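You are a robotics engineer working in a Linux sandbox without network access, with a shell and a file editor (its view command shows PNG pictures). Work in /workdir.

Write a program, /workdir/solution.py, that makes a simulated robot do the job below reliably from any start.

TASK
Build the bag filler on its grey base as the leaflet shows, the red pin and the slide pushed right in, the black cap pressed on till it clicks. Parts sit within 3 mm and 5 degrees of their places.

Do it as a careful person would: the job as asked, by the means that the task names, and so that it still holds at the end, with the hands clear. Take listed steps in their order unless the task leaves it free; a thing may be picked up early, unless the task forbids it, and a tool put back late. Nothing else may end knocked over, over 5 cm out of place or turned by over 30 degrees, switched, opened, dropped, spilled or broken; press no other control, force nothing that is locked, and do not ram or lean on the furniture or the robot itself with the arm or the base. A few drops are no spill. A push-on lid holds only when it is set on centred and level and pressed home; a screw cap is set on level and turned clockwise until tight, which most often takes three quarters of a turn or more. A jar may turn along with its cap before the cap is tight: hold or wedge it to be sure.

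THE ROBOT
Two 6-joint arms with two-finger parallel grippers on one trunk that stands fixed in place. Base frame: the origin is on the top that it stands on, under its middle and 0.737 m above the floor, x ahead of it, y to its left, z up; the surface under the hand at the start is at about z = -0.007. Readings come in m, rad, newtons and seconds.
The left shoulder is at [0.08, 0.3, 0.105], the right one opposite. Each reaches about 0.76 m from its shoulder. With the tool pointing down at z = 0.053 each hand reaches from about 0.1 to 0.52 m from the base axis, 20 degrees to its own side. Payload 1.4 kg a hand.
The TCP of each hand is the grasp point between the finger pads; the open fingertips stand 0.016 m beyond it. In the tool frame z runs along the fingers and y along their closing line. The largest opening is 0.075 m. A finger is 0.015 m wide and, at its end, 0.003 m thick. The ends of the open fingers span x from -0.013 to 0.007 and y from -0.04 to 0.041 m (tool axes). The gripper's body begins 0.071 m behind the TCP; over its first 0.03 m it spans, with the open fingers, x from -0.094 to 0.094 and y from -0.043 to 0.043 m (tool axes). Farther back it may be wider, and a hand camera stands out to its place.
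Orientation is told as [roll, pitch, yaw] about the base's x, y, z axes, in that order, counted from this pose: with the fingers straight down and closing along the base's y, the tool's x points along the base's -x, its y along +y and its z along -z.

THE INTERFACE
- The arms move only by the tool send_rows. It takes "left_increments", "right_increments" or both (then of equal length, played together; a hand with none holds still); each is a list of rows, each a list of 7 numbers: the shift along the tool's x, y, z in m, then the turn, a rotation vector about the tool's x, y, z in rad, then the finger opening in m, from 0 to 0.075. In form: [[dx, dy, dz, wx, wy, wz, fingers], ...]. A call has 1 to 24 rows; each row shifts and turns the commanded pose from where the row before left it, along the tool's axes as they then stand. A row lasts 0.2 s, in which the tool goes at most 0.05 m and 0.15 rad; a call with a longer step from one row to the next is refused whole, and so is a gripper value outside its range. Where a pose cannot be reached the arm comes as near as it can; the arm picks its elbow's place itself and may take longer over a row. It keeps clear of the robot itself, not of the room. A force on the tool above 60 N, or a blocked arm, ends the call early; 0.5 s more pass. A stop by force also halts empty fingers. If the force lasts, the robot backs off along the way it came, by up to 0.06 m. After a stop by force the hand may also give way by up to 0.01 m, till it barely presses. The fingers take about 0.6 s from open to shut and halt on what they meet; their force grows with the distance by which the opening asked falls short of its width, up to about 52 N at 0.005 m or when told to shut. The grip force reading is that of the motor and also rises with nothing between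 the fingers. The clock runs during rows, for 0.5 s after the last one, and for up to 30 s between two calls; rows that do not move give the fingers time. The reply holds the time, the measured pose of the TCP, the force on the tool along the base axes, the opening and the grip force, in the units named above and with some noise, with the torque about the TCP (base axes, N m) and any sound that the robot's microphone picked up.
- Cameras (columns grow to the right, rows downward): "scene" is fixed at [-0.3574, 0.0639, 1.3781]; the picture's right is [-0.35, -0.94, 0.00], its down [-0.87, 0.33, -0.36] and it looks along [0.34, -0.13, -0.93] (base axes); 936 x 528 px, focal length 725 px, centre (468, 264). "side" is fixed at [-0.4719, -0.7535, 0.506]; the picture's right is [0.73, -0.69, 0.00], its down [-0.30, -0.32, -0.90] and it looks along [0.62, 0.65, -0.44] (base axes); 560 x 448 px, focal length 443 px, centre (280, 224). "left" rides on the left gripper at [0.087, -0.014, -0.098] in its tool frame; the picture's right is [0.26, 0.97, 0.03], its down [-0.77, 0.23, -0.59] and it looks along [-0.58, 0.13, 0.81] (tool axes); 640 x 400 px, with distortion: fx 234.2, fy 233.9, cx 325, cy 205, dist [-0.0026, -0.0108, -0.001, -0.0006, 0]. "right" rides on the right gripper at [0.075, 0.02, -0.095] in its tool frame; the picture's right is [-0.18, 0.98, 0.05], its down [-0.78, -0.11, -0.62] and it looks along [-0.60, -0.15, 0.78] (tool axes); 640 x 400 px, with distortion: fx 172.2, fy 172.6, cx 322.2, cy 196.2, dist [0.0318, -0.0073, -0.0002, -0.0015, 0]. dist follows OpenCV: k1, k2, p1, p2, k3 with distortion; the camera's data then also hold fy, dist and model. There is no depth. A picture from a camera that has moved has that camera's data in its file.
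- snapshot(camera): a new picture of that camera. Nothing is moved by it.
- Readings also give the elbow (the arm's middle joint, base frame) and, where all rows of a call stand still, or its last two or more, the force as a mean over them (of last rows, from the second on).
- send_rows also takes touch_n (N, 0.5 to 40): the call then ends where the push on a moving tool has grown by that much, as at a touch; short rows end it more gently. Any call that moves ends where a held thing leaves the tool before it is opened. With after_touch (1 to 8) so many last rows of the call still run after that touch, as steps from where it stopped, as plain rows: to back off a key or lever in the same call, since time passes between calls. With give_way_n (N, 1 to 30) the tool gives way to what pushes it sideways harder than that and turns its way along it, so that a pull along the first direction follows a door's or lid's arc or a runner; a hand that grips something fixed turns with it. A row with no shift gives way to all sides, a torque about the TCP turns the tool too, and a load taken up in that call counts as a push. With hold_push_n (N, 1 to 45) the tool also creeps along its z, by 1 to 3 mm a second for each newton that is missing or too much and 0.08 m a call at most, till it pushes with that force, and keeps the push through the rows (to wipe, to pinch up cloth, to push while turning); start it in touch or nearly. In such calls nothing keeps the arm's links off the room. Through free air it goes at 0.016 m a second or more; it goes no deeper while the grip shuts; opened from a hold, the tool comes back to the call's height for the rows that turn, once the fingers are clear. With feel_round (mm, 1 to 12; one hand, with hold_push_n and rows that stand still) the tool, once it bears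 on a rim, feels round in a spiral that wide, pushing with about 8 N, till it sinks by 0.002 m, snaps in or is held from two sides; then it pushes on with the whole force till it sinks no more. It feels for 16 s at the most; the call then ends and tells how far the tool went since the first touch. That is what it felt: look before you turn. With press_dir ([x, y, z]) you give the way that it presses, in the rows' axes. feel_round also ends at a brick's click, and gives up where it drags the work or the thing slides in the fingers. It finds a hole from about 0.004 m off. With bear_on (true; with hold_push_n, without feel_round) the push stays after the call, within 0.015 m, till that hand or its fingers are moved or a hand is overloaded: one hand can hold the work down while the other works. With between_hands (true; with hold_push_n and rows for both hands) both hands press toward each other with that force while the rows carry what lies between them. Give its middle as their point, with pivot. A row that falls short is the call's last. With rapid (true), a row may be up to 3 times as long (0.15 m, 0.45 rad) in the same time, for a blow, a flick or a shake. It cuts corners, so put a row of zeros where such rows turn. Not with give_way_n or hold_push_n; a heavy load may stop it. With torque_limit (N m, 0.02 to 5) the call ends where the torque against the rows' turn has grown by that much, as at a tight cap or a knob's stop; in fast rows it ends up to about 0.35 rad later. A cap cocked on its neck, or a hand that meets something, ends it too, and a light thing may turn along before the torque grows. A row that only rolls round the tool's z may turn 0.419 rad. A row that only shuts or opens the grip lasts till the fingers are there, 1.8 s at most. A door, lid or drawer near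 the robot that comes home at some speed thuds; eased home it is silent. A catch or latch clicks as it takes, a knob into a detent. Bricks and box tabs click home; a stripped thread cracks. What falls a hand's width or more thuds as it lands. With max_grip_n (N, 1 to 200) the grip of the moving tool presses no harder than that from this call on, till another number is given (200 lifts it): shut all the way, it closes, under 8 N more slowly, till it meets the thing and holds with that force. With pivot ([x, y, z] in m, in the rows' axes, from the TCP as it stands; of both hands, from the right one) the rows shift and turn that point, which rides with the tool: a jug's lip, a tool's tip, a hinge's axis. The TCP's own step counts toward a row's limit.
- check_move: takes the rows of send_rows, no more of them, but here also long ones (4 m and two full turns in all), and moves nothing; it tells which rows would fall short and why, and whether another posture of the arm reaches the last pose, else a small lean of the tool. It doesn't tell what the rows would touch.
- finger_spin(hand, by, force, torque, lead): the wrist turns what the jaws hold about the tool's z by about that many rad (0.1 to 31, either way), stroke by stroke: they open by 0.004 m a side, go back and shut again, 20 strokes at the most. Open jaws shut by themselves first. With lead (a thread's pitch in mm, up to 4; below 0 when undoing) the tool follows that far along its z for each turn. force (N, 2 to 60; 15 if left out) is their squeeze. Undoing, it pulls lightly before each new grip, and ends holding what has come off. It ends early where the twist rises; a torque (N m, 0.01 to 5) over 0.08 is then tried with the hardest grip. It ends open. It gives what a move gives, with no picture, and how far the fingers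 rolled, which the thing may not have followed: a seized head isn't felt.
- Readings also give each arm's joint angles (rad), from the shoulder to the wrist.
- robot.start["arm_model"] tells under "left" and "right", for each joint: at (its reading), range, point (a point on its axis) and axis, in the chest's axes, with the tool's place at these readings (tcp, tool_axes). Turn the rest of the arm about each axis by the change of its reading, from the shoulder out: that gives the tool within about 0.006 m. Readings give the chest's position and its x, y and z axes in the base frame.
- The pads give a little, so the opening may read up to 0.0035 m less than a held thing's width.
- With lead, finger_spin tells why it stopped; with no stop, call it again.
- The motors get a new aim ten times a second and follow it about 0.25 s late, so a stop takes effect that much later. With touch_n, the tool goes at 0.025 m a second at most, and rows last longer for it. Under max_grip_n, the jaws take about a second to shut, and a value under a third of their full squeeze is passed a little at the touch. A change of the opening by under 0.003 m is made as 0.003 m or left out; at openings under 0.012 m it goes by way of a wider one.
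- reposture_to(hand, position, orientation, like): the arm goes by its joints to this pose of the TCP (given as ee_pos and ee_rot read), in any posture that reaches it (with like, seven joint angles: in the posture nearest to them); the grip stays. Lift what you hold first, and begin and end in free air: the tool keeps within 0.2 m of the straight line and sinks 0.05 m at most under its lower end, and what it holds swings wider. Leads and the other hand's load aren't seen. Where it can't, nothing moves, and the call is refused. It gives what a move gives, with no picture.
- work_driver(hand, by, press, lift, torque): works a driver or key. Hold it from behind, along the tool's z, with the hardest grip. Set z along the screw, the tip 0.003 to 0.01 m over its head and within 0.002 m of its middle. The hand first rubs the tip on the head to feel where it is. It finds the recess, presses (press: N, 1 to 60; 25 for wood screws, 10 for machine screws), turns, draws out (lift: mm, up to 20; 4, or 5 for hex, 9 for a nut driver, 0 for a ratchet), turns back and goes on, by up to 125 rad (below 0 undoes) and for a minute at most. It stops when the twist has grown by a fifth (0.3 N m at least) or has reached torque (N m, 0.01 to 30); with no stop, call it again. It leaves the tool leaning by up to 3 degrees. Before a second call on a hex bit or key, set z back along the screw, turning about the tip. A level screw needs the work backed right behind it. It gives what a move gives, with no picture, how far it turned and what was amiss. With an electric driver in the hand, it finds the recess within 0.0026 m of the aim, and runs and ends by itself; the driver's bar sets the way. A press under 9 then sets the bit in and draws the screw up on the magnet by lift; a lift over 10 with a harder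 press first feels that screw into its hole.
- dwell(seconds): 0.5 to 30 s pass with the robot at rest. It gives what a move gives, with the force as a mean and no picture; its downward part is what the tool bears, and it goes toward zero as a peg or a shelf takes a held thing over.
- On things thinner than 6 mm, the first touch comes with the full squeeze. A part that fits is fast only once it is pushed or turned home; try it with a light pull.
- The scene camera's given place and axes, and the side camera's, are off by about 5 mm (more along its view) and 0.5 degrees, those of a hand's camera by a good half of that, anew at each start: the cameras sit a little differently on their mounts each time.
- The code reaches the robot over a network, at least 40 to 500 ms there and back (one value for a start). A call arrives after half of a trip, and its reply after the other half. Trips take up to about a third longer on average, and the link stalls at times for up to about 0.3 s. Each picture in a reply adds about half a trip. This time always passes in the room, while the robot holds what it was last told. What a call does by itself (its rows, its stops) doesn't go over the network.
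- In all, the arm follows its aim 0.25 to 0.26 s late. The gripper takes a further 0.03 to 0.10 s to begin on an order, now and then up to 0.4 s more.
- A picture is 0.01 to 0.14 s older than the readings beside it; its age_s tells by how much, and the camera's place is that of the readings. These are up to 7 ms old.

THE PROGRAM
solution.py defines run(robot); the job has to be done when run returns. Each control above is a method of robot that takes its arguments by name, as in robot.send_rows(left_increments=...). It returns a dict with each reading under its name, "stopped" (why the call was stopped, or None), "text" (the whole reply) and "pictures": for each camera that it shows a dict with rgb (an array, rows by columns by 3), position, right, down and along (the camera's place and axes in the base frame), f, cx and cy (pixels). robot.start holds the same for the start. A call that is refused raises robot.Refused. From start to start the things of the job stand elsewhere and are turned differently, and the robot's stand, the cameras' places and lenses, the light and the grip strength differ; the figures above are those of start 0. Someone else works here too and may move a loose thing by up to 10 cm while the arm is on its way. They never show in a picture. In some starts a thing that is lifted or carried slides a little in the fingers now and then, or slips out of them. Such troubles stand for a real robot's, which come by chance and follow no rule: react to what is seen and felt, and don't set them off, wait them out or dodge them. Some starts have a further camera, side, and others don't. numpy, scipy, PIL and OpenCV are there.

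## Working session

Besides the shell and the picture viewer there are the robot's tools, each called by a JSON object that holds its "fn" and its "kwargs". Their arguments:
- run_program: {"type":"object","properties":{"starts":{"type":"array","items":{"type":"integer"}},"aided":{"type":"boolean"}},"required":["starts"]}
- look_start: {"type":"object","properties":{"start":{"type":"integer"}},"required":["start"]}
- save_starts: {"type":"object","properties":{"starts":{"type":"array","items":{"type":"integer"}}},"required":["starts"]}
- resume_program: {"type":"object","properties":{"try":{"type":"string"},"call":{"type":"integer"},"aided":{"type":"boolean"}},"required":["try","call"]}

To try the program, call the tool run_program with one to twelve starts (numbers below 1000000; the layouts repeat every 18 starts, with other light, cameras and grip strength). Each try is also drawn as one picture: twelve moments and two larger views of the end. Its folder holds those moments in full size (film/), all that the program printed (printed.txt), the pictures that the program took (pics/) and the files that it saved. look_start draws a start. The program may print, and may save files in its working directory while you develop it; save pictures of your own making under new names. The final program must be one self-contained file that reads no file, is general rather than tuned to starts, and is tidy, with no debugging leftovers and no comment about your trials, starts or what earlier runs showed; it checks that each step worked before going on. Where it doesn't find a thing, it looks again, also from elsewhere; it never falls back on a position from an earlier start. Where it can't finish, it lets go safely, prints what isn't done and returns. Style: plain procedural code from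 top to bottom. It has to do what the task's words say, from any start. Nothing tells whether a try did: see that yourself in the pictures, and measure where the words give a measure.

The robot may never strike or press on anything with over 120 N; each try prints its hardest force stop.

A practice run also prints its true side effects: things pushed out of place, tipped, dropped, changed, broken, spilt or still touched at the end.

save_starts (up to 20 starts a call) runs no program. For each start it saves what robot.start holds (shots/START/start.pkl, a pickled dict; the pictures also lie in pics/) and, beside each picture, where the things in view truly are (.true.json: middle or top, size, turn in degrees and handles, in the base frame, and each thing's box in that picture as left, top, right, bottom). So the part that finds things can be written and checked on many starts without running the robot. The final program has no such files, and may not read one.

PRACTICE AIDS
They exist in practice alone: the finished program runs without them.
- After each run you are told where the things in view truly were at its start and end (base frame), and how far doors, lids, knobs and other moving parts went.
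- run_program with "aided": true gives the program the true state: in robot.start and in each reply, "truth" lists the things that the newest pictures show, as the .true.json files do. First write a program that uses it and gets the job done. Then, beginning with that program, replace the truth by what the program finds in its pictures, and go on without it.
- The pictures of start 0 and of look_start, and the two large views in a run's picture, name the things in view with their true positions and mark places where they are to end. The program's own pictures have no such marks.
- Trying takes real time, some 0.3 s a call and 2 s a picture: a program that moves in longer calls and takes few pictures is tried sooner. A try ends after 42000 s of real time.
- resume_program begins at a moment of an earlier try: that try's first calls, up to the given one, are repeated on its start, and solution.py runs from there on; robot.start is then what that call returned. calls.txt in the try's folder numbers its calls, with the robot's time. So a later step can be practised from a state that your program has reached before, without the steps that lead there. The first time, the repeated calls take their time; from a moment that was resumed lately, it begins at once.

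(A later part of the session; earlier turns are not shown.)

```bash
cd /workdir/dev; cat p3_arm.py p3a_cam.py p4_world.py p5_fit.py
```

```text
# ---------------------------------------------------------------- the arms
# Joints, from the shoulder: swing, shoulder, elbow, wrist pitch, wrist yaw, roll. All functions take batches.

HANDS = {"left": 1.0, "right": -1.0}
OTHER = {"left": "right", "right": "left"}
LOWEST = np.array([-2.55, -1.0, -1.53, -1.53, -1.53, -2.05])
HIGHEST = np.array([2.55, 2.05, 1.48, 1.53, 1.53, 2.05])
AXES = (2, 1, 1, 1, 2, 0)
LINKS = np.array([[0, 0, 0], [0.02, 0, 0], [0, 0, 0.264], [0.245, 0, 0.06], [0.074, 0, 0], [0, 0, 0]])
TOOL = pose_of([[0, 0, 1], [0, 1, 0], [-1, 0, 0]], [0.1663, 0, -0.044])


def shoulder(hand):
    return np.array([0.06, 0.3 * HANDS[hand], 0.105])


def link_poses(hand, joints):
    """Poses of the six links and of the tool."""
    poses = [shift(shoulder(hand))]
    for link, axis, angle in zip(LINKS, AXES, np.moveaxis(joints, -1, 0)):
        step = np.tile(shift(link), np.shape(angle) + (1, 1))
        i, j = (axis + 1) % 3, (axis + 2) % 3
        step[..., i, i] = step[..., j, j] = np.cos(angle)
        step[..., j, i], step[..., i, j] = np.sin(angle), -np.sin(angle)
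        poses.append(poses[-1] @ step)
    return poses[1:] + [poses[-1] @ TOOL]


def tool_pose(hand, joints):
    return link_poses(hand, joints)[-1]


def joints_for(hand, poses):
    """Joint angles that give these tool poses, elbow up; nan where the arm is too short."""
    last = poses @ inv(TOOL)
    x, y, z = np.moveaxis(last[..., :3, 3] - shoulder(hand), -1, 0)
    swing = np.arctan2(y, x)
    cos, sin = np.cos(swing)[..., None], np.sin(swing)[..., None]
    ahead, across = cos * last[..., 0, :] + sin * last[..., 1, :], cos * last[..., 1, :] - sin * last[..., 0, :]
    pitch = (np.arctan2(-last[..., 2, 0], ahead[..., 0]) + 1.6) % (2 * np.pi) - 1.6
    r, z = np.hypot(x, y) - 0.02 - 0.074 * np.cos(pitch), z + 0.074 * np.sin(pitch)
    upper, lower = LINKS[2, 2], np.linalg.norm(LINKS[3])
    with np.errstate(invalid="ignore"):
        bend = np.arccos((r * r + z * z - upper ** 2 - lower ** 2) / (2 * upper * lower))
    lean = np.arctan2(r, z) - np.arctan2(lower * np.sin(bend), upper + lower * np.cos(bend))
    elbow = bend - np.arctan2(LINKS[3, 0], LINKS[3, 2])
    return np.stack([swing, lean, elbow, pitch - lean - elbow, np.arcsin(np.clip(across[..., 0], -1, 1)),
                     np.arctan2(-across[..., 2], across[..., 1])], -1)


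def joint_room(joints):
    """How far the joint nearest to an end of its range is from it."""
    return np.nan_to_num(np.minimum(joints - LOWEST, HIGHEST - joints).min(-1), nan=-1.0)


def read_pose(reply, hand):
    axes = Rotation.from_euler("xyz", reply[hand + "_ee_rot"]).as_matrix() @ np.diag([-1, 1, -1])
    return pose_of(axes, reply[hand + "_ee_pos"])


# ---------------------------------------------------------------- pictures

def view_of(picture):
    """A picture with its lens and the pose of its camera as reported."""
    axes = np.array([picture["right"], picture["down"], picture["along"]], float).T
    rgb = picture["rgb"].astype(np.float32)
    return {"rgb": rgb, "tone": np.sqrt(cv2.GaussianBlur(rgb, (0, 0), 0.6) + 8) * 8,
            "pose": pose_of(Rotation.from_matrix(axes).as_matrix(), picture["position"]),
            "f": np.array([picture["f"], picture.get("fy", picture["f"])]),
            "centre": np.array([picture["cx"], picture["cy"]]) - 0.5, "dist": picture.get("dist", np.zeros(5))}


def project(view, points):
    """Pixels of points given in the camera's frame."""
    k1, k2, p1, p2, k3 = view["dist"]
    depth = np.maximum(points[..., 2], 1e-4)
    x, y = points[..., 0] / depth, points[..., 1] / depth
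    r2 = np.minimum(x * x + y * y, 6.0)
    gain = 1 + r2 * (k1 + r2 * (k2 + r2 * k3))
    bent = np.stack([x * gain + 2 * p1 * x * y + p2 * (r2 + 2 * x * x),
                     y * gain + 2 * p2 * x * y + p1 * (r2 + 2 * y * y)], -1)
    return bent * view["f"] + view["centre"]


def in_picture(view, pixels, border=3):
    return np.all((pixels > border) & (pixels < np.array(view["rgb"].shape[1::-1]) - 1 - border), -1)


def sample(image, pixels):
    pixels = np.clip(pixels, -9999, 9999).astype(np.float32)
    return cv2.remap(image, pixels[..., 0], pixels[..., 1], cv2.INTER_CUBIC, borderMode=cv2.BORDER_REPLICATE)


def edge_offsets(view, pixels, normals, span):
    """Along each normal: the offsets, in pixels, of the edges in the picture, and their strengths from 0 to 1."""
    steps = np.arange(-span - 1, span + 1.01, 0.5)
    along = normals[:, ::-1] * [1, -1]
    colours = sum(sample(view["tone"], (pixels + side * along)[:, None] + steps[:, None] * normals[:, None])
                  for side in (-1.2, 0, 1.2)) / 3
    slope = np.linalg.norm(colours[:, 2:] - colours[:, :-2], axis=2)
    left, middle, right = slope[:, :-2], slope[:, 1:-1], slope[:, 2:]
    peak = (middle > left) & (middle >= right)
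    offsets = steps[2:-2] + 0.25 * np.clip((left - right) / np.minimum(left - 2 * middle + right, -1e-6), -1, 1)
    return offsets, peak * middle ** 2 / (middle ** 2 + 3.0 ** 2)


# ---------------------------------------------------------------- what is believed about the world
# Every thing and camera has a pose in its parent's frame. Each arm has a fixed error and a changing play in every
# joint. One Kalman filter holds the errors of all these, six numbers each.

ARM_ERRORS = [hand + kind for hand in HANDS for kind in (" error", " play")]
NODES = ARM_ERRORS + ["left camera", "right camera", "scene camera", "table"] + list(BODY)
SLOT = {name: slice(6 * i, 6 * i + 6) for i, name in enumerate(NODES)}
JOINT_ERROR = np.radians([0.4, 0.4, 0.4, 2.0, 2.5, 3.5])
JOINT_PLAY = np.radians([0.1, 0.1, 0.12, 0.35, 0.35, 0.35])


def spread(x, y, z, about_x, about_y, about_z):
    """Standard deviations given in mm and degrees."""
    return np.r_[np.array([x, y, z]) * MM, np.radians([about_x, about_y, about_z])]


def new_world(robot):
    world = {"robot": robot, "parent": {}, "value": {}, "cov": np.zeros((6 * len(NODES),) * 2), "read": {},
             "aim": {}, "opening": {}, "jaws": {}, "mount": {}, "built": ["base"], "dice": np.random.default_rng(0)}
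    for hand in HANDS:
        world["read"][hand] = world["aim"][hand] = read_pose(robot.start, hand)
        world["jaws"][hand] = 0.075
        world["opening"][hand] = robot.start[hand + "_opening"]
        world["mount"][hand] = inv(world["read"][hand]) @ view_of(robot.start["pictures"][hand])["pose"]
        believe(world, hand + " error", None, np.zeros(6), JOINT_ERROR)
        believe(world, hand + " play", None, np.zeros(6), JOINT_PLAY)
        believe(world, hand + " camera", hand, world["mount"][hand], spread(3.5, 2.5, 3.5, 0.3, 0.3, 0.3))
    believe(world, "scene camera", None, view_of(robot.start["pictures"]["scene"])["pose"], spread(5, 5, 9, .5, .5, .5))
    believe(world, "table", None, shift(0, 0, -0.005), spread(0, 0, 5, 0, 0, 0))
    return world


def believe(world, name, parent, value, deviations):
    """Sets a belief anew, apart from all others."""
    world["parent"][name], world["value"][name] = parent, value
    world["cov"][SLOT[name], :] = world["cov"][:, SLOT[name]] = 0
    world["cov"][SLOT[name], SLOT[name]] = np.diag(deviations ** 2)


def doubt(world, name, deviations, about=None):
    """Makes a belief less sure, along its parent's axes; turns are about its origin or a point of the parent."""
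    lever = np.eye(6)
    if about is not None:
        lever[:3, 3:] = np.cross(np.eye(3), world["value"][name][:3, 3] - about).T
    world["cov"][SLOT[name], SLOT[name]] += lever @ np.diag(deviations ** 2) @ lever.T


def joint_error(world, hand):
    return world["value"][hand + " error"] + world["value"][hand + " play"]


def true_joints(world, hand):
    return joints_for(hand, world["read"][hand]) + joint_error(world, hand)


def where(world, name):
    """The pose of a thing, camera or hand in the robot's base frame."""
    if name is None:
        return np.eye(4)
    if name in HANDS:
        return tool_pose(name, true_joints(world, name))
    return where(world, world["parent"][name]) @ world["value"][name]


def influence(world, name):
    """How each error of the filter moves the named pose: rows of velocity at the origin, then of spin."""
    if name in HANDS:
        result = np.zeros((6, len(world["cov"])))
        links = link_poses(name, true_joints(world, name))
        screws = np.array([np.r_[np.cross(p[:3, 3], p[:3, axis]), p[:3, axis]] for p, axis in zip(links, AXES)]).T
        result[:, SLOT[name + " error"]] = result[:, SLOT[name + " play"]] = screws
        return result
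    if name is None:
        return np.zeros((6, len(world["cov"])))
    result = influence(world, world["parent"][name])
    result[:, SLOT[name]] = own_influence(world, name)
    return result


def own_influence(world, name):
    axes, origin = where(world, world["parent"][name])[:3, :3], where(world, name)[:3, 3]
    return np.block([[axes, np.cross(origin, axes.T).T], [np.zeros((3, 3)), axes]])


def corrected(world, step):
    """A copy of the world with its errors changed by the step."""
    values = {name: value + step[SLOT[name]] if name in ARM_ERRORS else nudged(value, step[SLOT[name]])
              for name, value in world["value"].items()}
    return {**world, "value": values}


def attach(world, name, parent):
    """Makes a thing ride on another parent from now on, where it is and as surely as that is known."""
    pose, relative = where(world, name), influence(world, name) - influence(world, parent)
    world["parent"][name], world["value"][name] = parent, inv(where(world, parent)) @ pose
    change = np.eye(len(world["cov"]))
    change[SLOT[name]] = np.linalg.solve(own_influence(world, name), relative)
    world["cov"] = change @ world["cov"] @ change.T


def learn(world, rows, misses, deviations):
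    """Takes in that combinations (rows) of the filter's errors amount to the misses."""
    gain = world["cov"] @ rows.T @ np.linalg.inv(rows @ world["cov"] @ rows.T + np.diag(np.square(deviations)))
    world["value"] = corrected(world, gain @ misses)["value"]
    world["cov"] = world["cov"] - gain @ rows @ world["cov"]


def errors_of(name):
    """The rows that pick out a thing's own six errors."""
    return np.eye(6 * len(NODES))[SLOT[name]]


def note_hand(world, hand, pose):
    """Takes in a new reading of the hand's pose. The play in its joints is forgotten as they move."""
    moved = np.abs(joints_for(hand, pose) - joints_for(hand, world["read"][hand])).max()
    kept, slot = np.exp(-moved / 0.6), SLOT[hand + " play"]
    world["read"][hand] = pose
    world["value"][hand + " play"] = world["value"][hand + " play"] * kept
    world["cov"][slot, :] *= kept
    world["cov"][:, slot] *= kept
    doubt(world, hand + " play", JOINT_PLAY * np.sqrt(1 - kept ** 2))


def at_readings(world, read):
    """A copy of the world, with the hands at these readings."""
    other = {**world, **{key: world[key].copy() for key in ("value", "parent", "cov", "read")}}
    for hand in HANDS:
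        note_hand(other, hand, read[hand])
    return other


def forget(world, name):
    del world["value"][name], world["parent"][name]


def placed(world, leave_out=()):
    """All things whose place is known, as (body, pose)."""
    return [(BODY[name], where(world, name)) for name in BODY if name in world["value"] and name not in leave_out]


def gripper(pose, opening):
    return [(FINGER[side], pose @ shift(0, side * opening / 2, 0)) for side in FINGER] + [(PALM, pose)]


def arm_links(world, hand):
    return list(zip(ARM_LINKS, link_poses(hand, true_joints(world, hand))))


# ---------------------------------------------------------------- fitting known shapes to a picture

def blockers(world, view):
    """Everything that may hide a thing from this camera, as (body, pose)."""
    things = placed(world) + STAND
    for hand in HANDS:
        things += gripper(where(world, hand), world["opening"][hand])
        links = arm_links(world, hand) + [(CAMERA, where(world, hand + " camera"))]
        things += links[:2] if view["camera"] == hand + " camera" else links
    return things


def visible_edges(view, camera, body, pose, things, most=400):
    """The body's edge points and tangents, in its own frame, that the camera sees past the things."""
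    points, tangents, outward = all_edges(body, apply(inv(pose), camera[:3, 3]))
    pixels = project(view, apply(inv(camera) @ pose, points))
    seen = in_picture(view, pixels)
    seen[seen] = unhidden(camera[:3, 3], apply(pose, points[seen] + 0.25 * MM * outward[seen]), things)
    keep = np.flatnonzero(seen)[np.sort(np.unique(pixels[seen] // 1.5, axis=0, return_index=True)[1])]
    keep = keep[::len(keep) // most + 1]
    return points[keep], tangents[keep]


def edge_pixels(view, camera, pose, points, tangents):
    """Pixels and normals of edge points, and how far a small motion of the body shifts each along its normal."""
    outer = apply(pose, points)
    pixels = project(view, apply(inv(camera), outer))
    rates = (project(view, apply(inv(camera), outer[:, None] + 1e-5 * np.eye(3))) - pixels[:, None]) / 1e-5
    normals = unit(np.einsum("nk,nkj->nj", tangents @ pose[:3, :3].T, rates))[:, ::-1] * [1, -1]
    across = np.einsum("nkj,nj->nk", rates, normals)
    return pixels, normals, np.hstack([across, np.cross(outer, across)])


def nearest_edges(view, pixels, normals, width):
    """The offset of the best edge near each point, and a weight from 0 to 1."""
    offsets, strength = edge_offsets(view, pixels, normals, int(2.5 * width) + 1)
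    weights = strength * np.exp(-0.5 * (offsets / width) ** 2)
    best = np.arange(len(pixels)), weights.argmax(1)
    return offsets[best], weights[best]


def edge_directions(tone, blur):
    """A picture of the edges' directions as doubled angles, of length near 1 on a clear edge."""
    tone = cv2.GaussianBlur(tone, (0, 0), 0.7)
    dx, dy = cv2.Sobel(tone, -1, 1, 0) / 8, cv2.Sobel(tone, -1, 0, 1) / 8
    xx, xy, yy = (dx * dx).sum(2), (dx * dy).sum(2), (dy * dy).sum(2)
    return cv2.GaussianBlur(np.dstack([xx - yy, 2 * xy]) / (xx + yy + 5)[..., None], (0, 0), blur)


def edge_agreement(directions, pixels, normals):
    """How well the picture's edges run along the given ones, for each set of pixels."""
    found = cv2.remap(directions, pixels.astype(np.float32), None, cv2.INTER_NEAREST)
    doubled = np.stack([normals[:, 0] ** 2 - normals[:, 1] ** 2, 2 * normals[:, 0] * normals[:, 1]], -1)
    return found.reshape(len(found), -1) @ doubled.ravel().astype(np.float32) / len(normals)


def first_guesses(world, view, pieces, count):
    """Tries the pieces, as one rigid whole, all over the range that the filter allows; gives the best steps."""
    camera = where(world, view["camera"])
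    outer = np.vstack([apply(where(world, name) @ offset, points) for name, offset, points, _ in pieces])
    found = [edge_pixels(view, camera, where(world, name) @ offset, *edges) for name, offset, *edges in pieces]
    some = slice(None, None, len(outer) // 160 + 1)
    outer, normals, rows = outer[some], np.vstack([f[1] for f in found])[some], np.vstack([f[2] for f in found])[some]
    relative = influence(world, pieces[0][0]) - influence(world, view["camera"])
    variances, modes = np.linalg.eigh(relative @ world["cov"] @ relative.T)
    modes = modes * np.sqrt(np.maximum(variances, 1e-14))
    sizes, mix = np.linalg.eigh((rows @ modes).T @ (rows @ modes) / len(rows))
    modes, sizes = modes @ mix, np.sqrt(np.maximum(sizes, 1e-9))
    spacing = 1.3
    while np.prod(2 * np.floor(3.3 * sizes / spacing) + 1) > 40000:
        spacing *= 1.1
    grid = np.stack(np.meshgrid(*[np.arange(-(3.3 * s // spacing), 3.3 * s // spacing + 1) * spacing / s
                                  for s in sizes]), -1).reshape(-1, 6)
    grid = grid[np.linalg.norm(grid, axis=1) < 3.5]
    twists = grid @ modes.T
    moved = outer + twists[:, None, :3] + np.cross(twists[:, None, 3:], outer)
    pixels = project(view, apply(inv(camera), moved).astype(np.float32))
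    scores = edge_agreement(edge_directions(view["tone"], 0.55 * spacing), pixels, normals)
    scores = scores - 0.004 * (grid ** 2).sum(1)
    to_step = world["cov"] @ relative.T @ np.linalg.pinv(relative @ world["cov"] @ relative.T, 1e-10)
    steps = []
    while len(steps) < count and np.isfinite(scores.max()):
        steps.append(to_step @ twists[scores.argmax()])
        scores[np.linalg.norm((grid - grid[scores.argmax()]) * sizes, axis=1) < max(2.5, 1.5 * spacing)] = -np.inf
    return steps, spacing


def settle_fit(world, view, pieces, step, widths):
    """Draws the pieces' edges onto the picture's. Gives the step, what it tells, and each piece's edge weights."""
    for width in widths:
        trial = corrected(world, step)
        camera, on_camera = where(trial, view["camera"]), influence(trial, view["camera"])
        information, pull, matches = 0, 0, []
        for name, offset, points, tangents in pieces:
            pixels, normals, rows = edge_pixels(view, camera, where(trial, name) @ offset, points, tangents)
            offsets, weights = nearest_edges(view, pixels, normals, width)
            matches.append(weights)
            weighted = rows.T * weights * min(1.0, 40 / len(points)) / 0.5 ** 2
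            relative = influence(trial, name) - on_camera
            information = information + relative.T @ (weighted @ rows) @ relative
            pull = pull + relative.T @ (weighted @ offsets)
        after = np.linalg.solve(np.eye(len(step)) + world["cov"] @ information, world["cov"])
        step = after @ (pull + information @ step)
    return step, (after + after.T) / 2, matches


def edge_pieces(world, view, shapes):
    """The visible edges of shapes given as (name of what carries it, offset from that, body)."""
    camera, things = where(world, view["camera"]), blockers(world, view)
    pieces = [(name, offset, *visible_edges(view, camera, body, where(world, name) @ offset, things))
              for name, offset, body in shapes]
    return [piece for piece in pieces if len(piece[2]) >= 12]


def match_of(weights):
    """The mean weight of the edges, drawn toward that of a chance fit where they are few."""
    return np.concatenate(weights + [np.full(15, 0.35)]).mean()


def fit(world, view, shapes):
    """Fits the shapes to the picture. Gives how well their edges match, from 0 to 1, and the world with that fit."""
    pieces = edge_pieces(world, view, shapes)
    if not pieces:
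        return 0.0, world
    steps, spacing = first_guesses(world, view, pieces, 4)
    inverse, tried = np.linalg.pinv(world["cov"], 1e-11, hermitian=True), []
    for step in steps:
        pieces = edge_pieces(corrected(world, step), view, shapes)
        if pieces:
            step, _, matches = settle_fit(world, view, pieces, step, [1.3 * spacing, spacing, 1.3, 1.0, 1.0])
            tried.append((match_of(matches) - 0.004 * step @ inverse @ step, step))
    step = max(tried, key=lambda t: t[0])[1] if tried else steps[0]
    pieces = edge_pieces(corrected(world, step), view, shapes)
    if not pieces:
        return 0.0, world
    step, cov, matches = settle_fit(world, view, pieces, step, [1.0] * 4)
    return match_of(matches), {**corrected(world, step), "cov": cov}


def shapes_of(names):
    return [(name, np.eye(4), BODY[name]) for name in names]


def fit_fingers(world, view, hand):
    """Finds how the hand's camera sits, from the fingers that it sees."""
    shapes = [(hand, shift(0, side * world["opening"][hand] / 2, 0), FINGER[side]) for side in FINGER]
    match, fitted = fit(world, view, shapes)
    if match > 0.55:
        world.update(fitted)
    return match
```

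```bash
cd /workdir/dev; cat p6_room.py p7_move.py p8_look.py
```

```text
# ---------------------------------------------------------------- room to move

def balls(radius, centres):
    return np.c_[np.array(centres, float), np.full(len(centres), radius)] * MM


LINK_BALLS = {1: balls(52, [(0, 0, z) for z in range(130, 280, 45)]),
              2: balls(48, [(x, 0, 55) for x in range(0, 250, 49)]),
              3: balls(46, [(35, 0, 10), (74, 0, 0), (74, 0, 40)])}
PALM_BALLS = np.vstack([balls(26, [(x, y, -80) for x in (-75, -44, -12) for y in (-28, 0, 28)]),
                        balls(41, [(-44, 0, -115), (-44, 0, -150)])])
BAY = solid([box(-900, -500, -900, 500, -50, 900), box(-900, 1200, 105, 500, -50, 900),
             box(590, 1200, -125, 105, -50, 280)], plain=True, spacing=100)
TABLE = solid([box(-2000, 2000, -2000, 2000, -500, 0)], plain=True, spacing=500)


def hand_balls(world, hand, opening):
    """Balls that cover the gripper and its camera, in the tool's frame."""
    camera = world["mount"][hand][:3, 3] / MM
    fingers = [FINGER[side]["skin"] / MM + [0, side * opening / MM / 2, 0] for side in FINGER]
    stalk = np.linspace(camera, (-11, 0, -135), 5)
    return np.vstack([PALM_BALLS, balls(28, [camera]), balls(16, stalk), balls(0, np.vstack(fingers))])


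def held_by(world, hand):
    return next((name for name in BODY if world["parent"].get(name) == hand), None)


def surroundings(world, leave_out=()):
    """All that stands still, as (body, pose). The side wall of the leaflet's bay lies beyond all things."""
    things = placed(world, list(leave_out) + [held_by(world, hand) for hand in HANDS]) + STAND
    if "leaflet" in world["value"]:
        bay = where(world, "leaflet")
        middles = [apply(pose, body["middle"]) for body, pose in things]
        things.append((BAY, bay @ shift(min(0.0, apply(inv(bay), middles)[:, 0].min() + 0.41), 0, 0)))
    return things + [(TABLE, where(world, "table"))]


def other_arm(world, hand):
    other = OTHER[hand]
    held = held_by(world, other)
    return (gripper(where(world, other), world["opening"][other]) + arm_links(world, other)
            + [(CAMERA, where(world, other + " camera"))] + ([(BODY[held], where(world, held))] if held else []))


def gaps(things, points, radii, far=0.05):
    """For each set of balls, the least gap to the things, up to far."""
    flat, reach = points.reshape(-1, 3), np.broadcast_to(radii, points.shape[:-1]).ravel()
    result, squares = np.full(len(flat), far), np.einsum("ij,ij->i", flat, flat)
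    for body, pose in things:
        middle = apply(pose, body["middle"])
        near = np.flatnonzero(squares - 2 * flat @ middle + middle @ middle < (body["radius"] + reach + far) ** 2)
        if len(near):
            result[near] = np.minimum(result[near], distance(body, apply(inv(pose), flat[near])) - reach[near])
    return result.reshape(points.shape[:-1]).min(-1)


def room(hand, joints, carried, things):
    """For each row of joint angles, the least gap between the things and the arm with the balls that it carries."""
    links = link_poses(hand, joints)
    ends = apply(links[-1], carried[:, :3])
    points = np.concatenate([ends] + [apply(links[i], b[:, :3]) for i, b in LINK_BALLS.items()], 1)
    result = gaps(things, points, np.concatenate([carried[:, 3]] + [b[:, 3] for b in LINK_BALLS.values()]))
    for link, low, high, radius in ((0, -0.11, 0.0, 0.062), (1, 0.0, 0.264, 0.052)):
        local = (ends - links[link][:, None, :3, 3]) @ links[link][:, :3, :3]
        local[..., 2] -= np.clip(local[..., 2], low, high)
        result = np.minimum(result, (np.linalg.norm(local, axis=2) - carried[:, 3]).min(1) - radius)
    return result


def carried_by(world, hand, opening):
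    carried, held = hand_balls(world, hand, opening), held_by(world, hand)
    if held:
        carried = np.vstack([carried, balls(0, apply(world["value"][held], BODY[held]["skin"]) / MM)])
    return carried


def densely(start, end, step=0.02):
    return np.linspace(start, end, int(np.abs(end - start).max() / step) + 2)


def route(world, hand, goal, opening):
    """Corners of a free way, in joint angles, from where the arm is to the goal; None if none is found."""
    ends = np.array([true_joints(world, hand), goal])
    carried = carried_by(world, hand, max(opening, world["opening"][hand]))
    things = surroundings(world) + other_arm(world, hand) + [(TABLE, where(world, "table") @ shift(0, 0, 0.02))]
    tight, places = room(hand, ends, carried, things) - 1.5 * MM, tool_pose(hand, ends)[:, :3, 3]

    def free(joints):
        away = np.linalg.norm(tool_pose(hand, joints)[:, None, :3, 3] - places, axis=2)
        return room(hand, joints, carried, things) > np.minimum((tight + 0.12 * away).min(1), 0.018)

    if tight[1] < -4 * MM:
        return None
    if free(densely(*ends, 0.04)).all():
        return ends
    for width in (0.5, 1.0, 1.5):
        share = np.clip(world["dice"].uniform(-0.4, 1.4, (160, 1)), 0, 1)
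        detour = world["dice"].normal([0, -0.3, -0.15, 0.1, 0, 0], [0.2, 0.3, 0.3, 0.3, 0.2, 0.2], (160, 6))
        nodes = ends[0] + share * (ends[1] - ends[0]) + width * detour * world["dice"].uniform(0.3, 1, (160, 1))
        nodes = nodes[joint_room(nodes - joint_error(world, hand)) > 0.05]
        nodes = np.vstack([ends, nodes[free(nodes)]])
        lengths, checked = np.linalg.norm((nodes[:, None] - nodes) * [1, 1, 1, .6, .6, .3], axis=2) ** 1.3 + 0.1, set()
        for _ in range(120):
            before = dijkstra(lengths, indices=1, return_predecessors=True)[1]
            way = [0]
            while before[way[-1]] >= 0:
                way.append(before[way[-1]])
            if way[-1] != 1:
                break
            for a, b in zip(way, way[1:]):
                if (a, b) not in checked and not free(densely(nodes[a], nodes[b], 0.04)).all():
                    lengths[a, b] = lengths[b, a] = np.inf
                    break
                checked.add((a, b))
            else:
                return nodes[way]
    return None


# ---------------------------------------------------------------- moving

PARKED = np.array([0.0, -0.6, 0.2, 1.4, 0.0, 0.0])
LOOKOUT = np.array([0.0, -0.2, 0.0, 1.47, 0.0, 0.0])
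HIGH = 0.22
STIFFNESS = np.array([80.0, 80, 80, 10, 10, 10])
USUAL_SAG = np.radians([0, 0.25, -0.4, 0.3, 0, 0])
MOST_SAG = np.radians([0.7, 1.6, 1.8, 3.5, 3, 2.5])


def take_in(world, reply):
    world["reply"] = reply
    for hand in HANDS:
        note_hand(world, hand, read_pose(reply, hand))
        world["opening"][hand] = reply[hand + "_opening"]


def torques_for(hand, joints, point, forces):
    """The joint torques that make a point of the tool press with the forces."""
    links = link_poses(hand, joints)
    points = (links[-1][..., :3, :3] @ point[..., None])[..., 0] + links[-1][..., :3, 3]
    return np.stack([(np.cross(p[..., :3, axis], points - p[..., :3, 3]) * forces).sum(-1) for p, axis in zip(links, AXES)], -1)


def commands_for(world, hand, joints):
    """The joint angles to command for true ones, with the lead that bears the held part."""
    held = held_by(world, hand)
    middle = apply(world["value"][held], BODY[held]["skin"].mean(0)) if held else np.zeros(3)
    return joints - joint_error(world, hand) + torques_for(hand, joints, middle, UP * WEIGHT.get(held, 0)) / STIFFNESS


def lead(world, hand):
    """How far the command lies beyond the one for the measured joint angles."""
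    return joints_for(hand, world["aim"][hand]) - commands_for(world, hand, true_joints(world, hand))


def sag(world, hand):
    """The lead, as far as friction and weight can account for it."""
    return np.clip(np.nan_to_num(lead(world, hand)), -MOST_SAG, MOST_SAG)


def row_lengths(steps):
    return np.maximum(np.linalg.norm(steps[:, :3], axis=1) / 0.045, np.linalg.norm(steps[:, 3:], axis=1) / 0.135)


def send(world, hand, aims, **options):
    """Commands the poses, one a row, with further rows where a step is too long. Gives what was amiss, or None."""
    before = np.concatenate([world["aim"][hand][None], aims[:-1]])
    steps = between(before, aims)
    counts = (row_lengths(steps) / 1.05).astype(int) + 1
    aims = np.concatenate([nudged(pose, step * np.arange(1, count + 1)[:, None] / count)
                           for pose, step, count in zip(before, steps, counts)])
    for first in range(0, len(aims), 24):
        poses = np.concatenate([world["aim"][hand][None], aims[first:first + 24]])
        rows = np.c_[between(np.eye(4), inv(poses[:-1]) @ poses[1:]), np.full(len(poses) - 1, world["jaws"][hand])]
        reply = world["robot"].send_rows(**{hand + "_increments": rows.tolist()}, **options)
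        take_in(world, reply)
        amiss = reply["stopped"] or ("out of reach" if "out of reach" in reply["text"] else None)
        world["aim"][hand] = world["read"][hand] if amiss else poses[-1]
        if amiss:
            return amiss
    return None


def drive(world, hand, legs, ahead, pace=1.0, **options):
    """Plays legs, each a dense list of true joint angles, with the command so much ahead. Rests between legs."""
    aims, last = [], world["aim"][hand]
    for leg in legs:
        poses = np.concatenate([last[None], tool_pose(hand, np.clip(commands_for(world, hand, leg) + ahead, LOWEST, HIGHEST))])
        steps = between(poses[:-1], poses[1:])
        lengths = row_lengths(steps)
        ends = np.cumsum(lengths + 1e-9)
        stops = np.linspace(0, ends[-1], int(ends[-1] / pace) + 2)[1:]
        index = np.minimum(np.searchsorted(ends, stops), len(ends) - 1)
        share = 1 - (ends[index] - stops) / (lengths[index] + 1e-9)
        aims += [last] * bool(aims) + list(nudged(poses[index], steps[index] * share[:, None]))
        last = aims[-1]
    return send(world, hand, np.array(aims), **options)


def straight(hand, start, end):
    """Joint angles along the straight way between two tool poses."""
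    return joints_for(hand, nudged(start, np.linspace(0, 1, 25)[1:, None] * between(start, end)))


def reachable(world, hand, joints, spare=0.0):
    return joint_room(joints - joint_error(world, hand)) > spare


def missed_by(world, hand, pose):
    """How far the hand is from the pose, with a degree counted as a millimetre and a half."""
    miss = between(where(world, hand), pose)
    return np.linalg.norm(miss * [1, 1, 1, 0.085, 0.085, 0.085])


def glide(world, hand, pose, within=1.5 * MM, pace=0.5):
    """Goes straight to the pose, and makes up for the joints' sag until it is there. Tells whether it is."""
    for _ in range(4):
        if missed_by(world, hand, pose) < within:
            break
        leg = straight(hand, where(world, hand), pose)
        if not reachable(world, hand, leg).all() or drive(world, hand, [leg], sag(world, hand), pace):
            return False
    return missed_by(world, hand, pose) < within + 4 * MM


def travel(world, hand, goal, opening=None):
    """Takes the arm round all obstacles to the joint angles. Tells whether it got there."""
    world["jaws"][hand] = world["jaws"][hand] if opening is None else opening
    for _ in range(3):
        if (np.abs(lead(world, hand)) > MOST_SAG).any():
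            world["aim"][hand] = world["read"][hand]
        corners = route(world, hand, goal, world["jaws"][hand])
        if corners is not None:
            legs = [densely(a, b) for a, b in zip(corners, corners[1:])]
            if not drive(world, hand, legs, USUAL_SAG):
                return True
    return False


def rise(world, hand):
    """Lifts the hand straight up over all loose things; it leans outward as far as the wrist needs."""
    start, joints = where(world, hand), true_joints(world, hand)
    lean = max(0.0, joints[1:4].sum() - 1.22) * np.array([np.sin(joints[0]), -np.cos(joints[0]), 0])
    return start[2, 3] > HIGH or glide(world, hand, nudged(start, np.r_[0, 0, HIGH - start[2, 3], lean]), 0.02)


def park(world, hand):
    return np.abs(true_joints(world, hand) - PARKED).max() < 0.2 or travel(world, hand, PARKED)


def set_jaws(world, hand, opening, **options):
    world["jaws"][hand] = opening
    send(world, hand, world["aim"][hand][None], **options)


SHAKE = np.radians([0.4, 0.8, -0.8, 0.8, -0.5, 0.5])
FADING = np.array([1.6, 1.3, 1.1, 0.9, 0.7, 0.5, 0.3, 0])


def exert(world, hand, poses, ahead, forces=np.zeros(3), point=np.zeros(3), shake=0.0):
    """Commands true tool poses, one a row, with the lead that makes a point of the tool press with the forces.

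    A shake, given row by row, keeps the joints from sticking. Gives what was amiss, or None."""
    joints = joints_for(hand, np.array(poses))
    if np.isnan(joints).any():
        return "out of reach"
    shakes = (shake * (-1.0) ** np.arange(len(poses)))[:, None] * SHAKE
    commands = commands_for(world, hand, joints) + ahead + torques_for(hand, joints, point, forces) / STIFFNESS + shakes
    return send(world, hand, tool_pose(hand, np.clip(commands, LOWEST, HIGHEST)))


def steady(world, hand, pose):
    """Brings the hand finely to the pose. Tells whether it is there."""
    if not glide(world, hand, pose, 3 * MM):
        return False
    for _ in range(3):
        exert(world, hand, [pose] * len(FADING), sag(world, hand), shake=FADING)
        if missed_by(world, hand, pose) < 0.7 * MM:
            break
    return missed_by(world, hand, pose) < 2.5 * MM


# ---------------------------------------------------------------- looking

def see(world, camera):
    view = {**view_of(world["robot"].snapshot(camera=camera)["pictures"][camera]), "camera": camera + " camera"}
    if camera in HANDS:
        note_hand(world, camera, view["pose"] @ inv(world["mount"][camera]))
    return {**view, "read": dict(world["read"])}


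def unsure(world, name, slack, moved=np.zeros(3), about=None):
    """A copy of the world in which the thing has moved so far along its parent's axes, give or take the slack."""
    changed = at_readings(world, world["read"])
    changed["value"][name] = shift(moved) @ world["value"][name]
    doubt(changed, name, slack, about)
    return changed


def recognise(world, views, names, others=()):
    """Corrects the beliefs by the pictures if they show these things about where they should be. Tells whether.

    The others are worlds in which something has moved; one of them wins where it fits clearly better."""
    results = []
    for fitted in [world, *others]:
        matches = []
        for view in views:
            match, after = fit(at_readings(fitted, view["read"]), view, shapes_of(names))
            matches.append(max(match, 0.3))
            fitted = after if match >= 0.4 else fitted
        results.append((max(matches) >= 0.48, np.mean(matches) - 0.05 * bool(results), fitted))
    seen, _, fitted = max(results, key=lambda result: result[:2])
    if seen:
        world.update(at_readings(fitted, world["read"]))
    return seen


def see_work(world, view):
    """Finds what is built so far, which may have been shifted. Tells whether the picture shows it."""
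    return recognise(world, [view], world["built"], [unsure(world, "base", spread(7, 7, 0, 0, 0, 3))])


def viewpoint(world, hand, points, sides, far, avoid):
    """Joint angles from which the camera sees the points well, from about so far off toward one of the sides.

    Gives their cost too, which is inf where there are none."""
    dice, target, count = world["dice"], points.mean(0), 6000
    joints = dice.uniform([0, 0, 0, 0.1, -1.3, -1.7], [0, 0, 0, 1.9, 1.3, 1.7], (count, 6))
    joints[:, 0] = np.arctan2(*(target - shoulder(hand))[1::-1])
    axes, mount = tool_pose(hand, joints)[:, :3, :3], world["value"][hand + " camera"]
    rays = axes @ mount[:3, :3] @ unit(np.array([0, -0.3, 1]))
    spans = far * np.exp(dice.uniform(-0.15, 1.0, count))
    joints = joints_for(hand, pose_of(axes, target - rays * spans[:, None] - axes @ mount[:3, 3]))
    costs = (8 * (1 - (-rays @ unit(np.array(sides, float)).T).max(1)) + 3 * np.abs(np.log(spans / far))
             + 0.12 * np.abs(joints - true_joints(world, hand)).sum(1))
    order = np.flatnonzero(reachable(world, hand, joints, 0.08))
    order, best = order[np.argsort(costs[order])], []
    things = surroundings(world) + other_arm(world, hand)
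    while len(order) and len(best) < 30:
        some, order = order[:200], order[200:]
        best += list(some[room(hand, joints[some], carried_by(world, hand, 0.075), things + avoid) > 0.025][:40])
    for i in best:
        tool = tool_pose(hand, joints[i])
        eye = (tool @ mount)[:3, 3]
        costs[i] += 5 * (1 - unhidden(eye, points + 0.02 * unit(eye - points), things + gripper(tool, 0.075)).mean())
    return min([(costs[i], joints[i]) for i in best], key=lambda pair: pair[0], default=(np.inf, None))


def outline_of(world, name):
    return apply(where(world, name), thinned(BODY[name]["skin"], BODY[name]["radius"] / 2))


def look_at(world, hands, points, sides, far, avoid=()):
    """A picture of the points by whichever of the hands can take it best, or None."""
    options = [(*viewpoint(world, hand, points, sides, far, list(avoid)), hand) for hand in hands]
    for cost, joints, hand in sorted(options, key=lambda option: option[0]):
        if np.isfinite(cost) and travel(world, hand, joints, 0.075):
            return see(world, hand)
    return None
```

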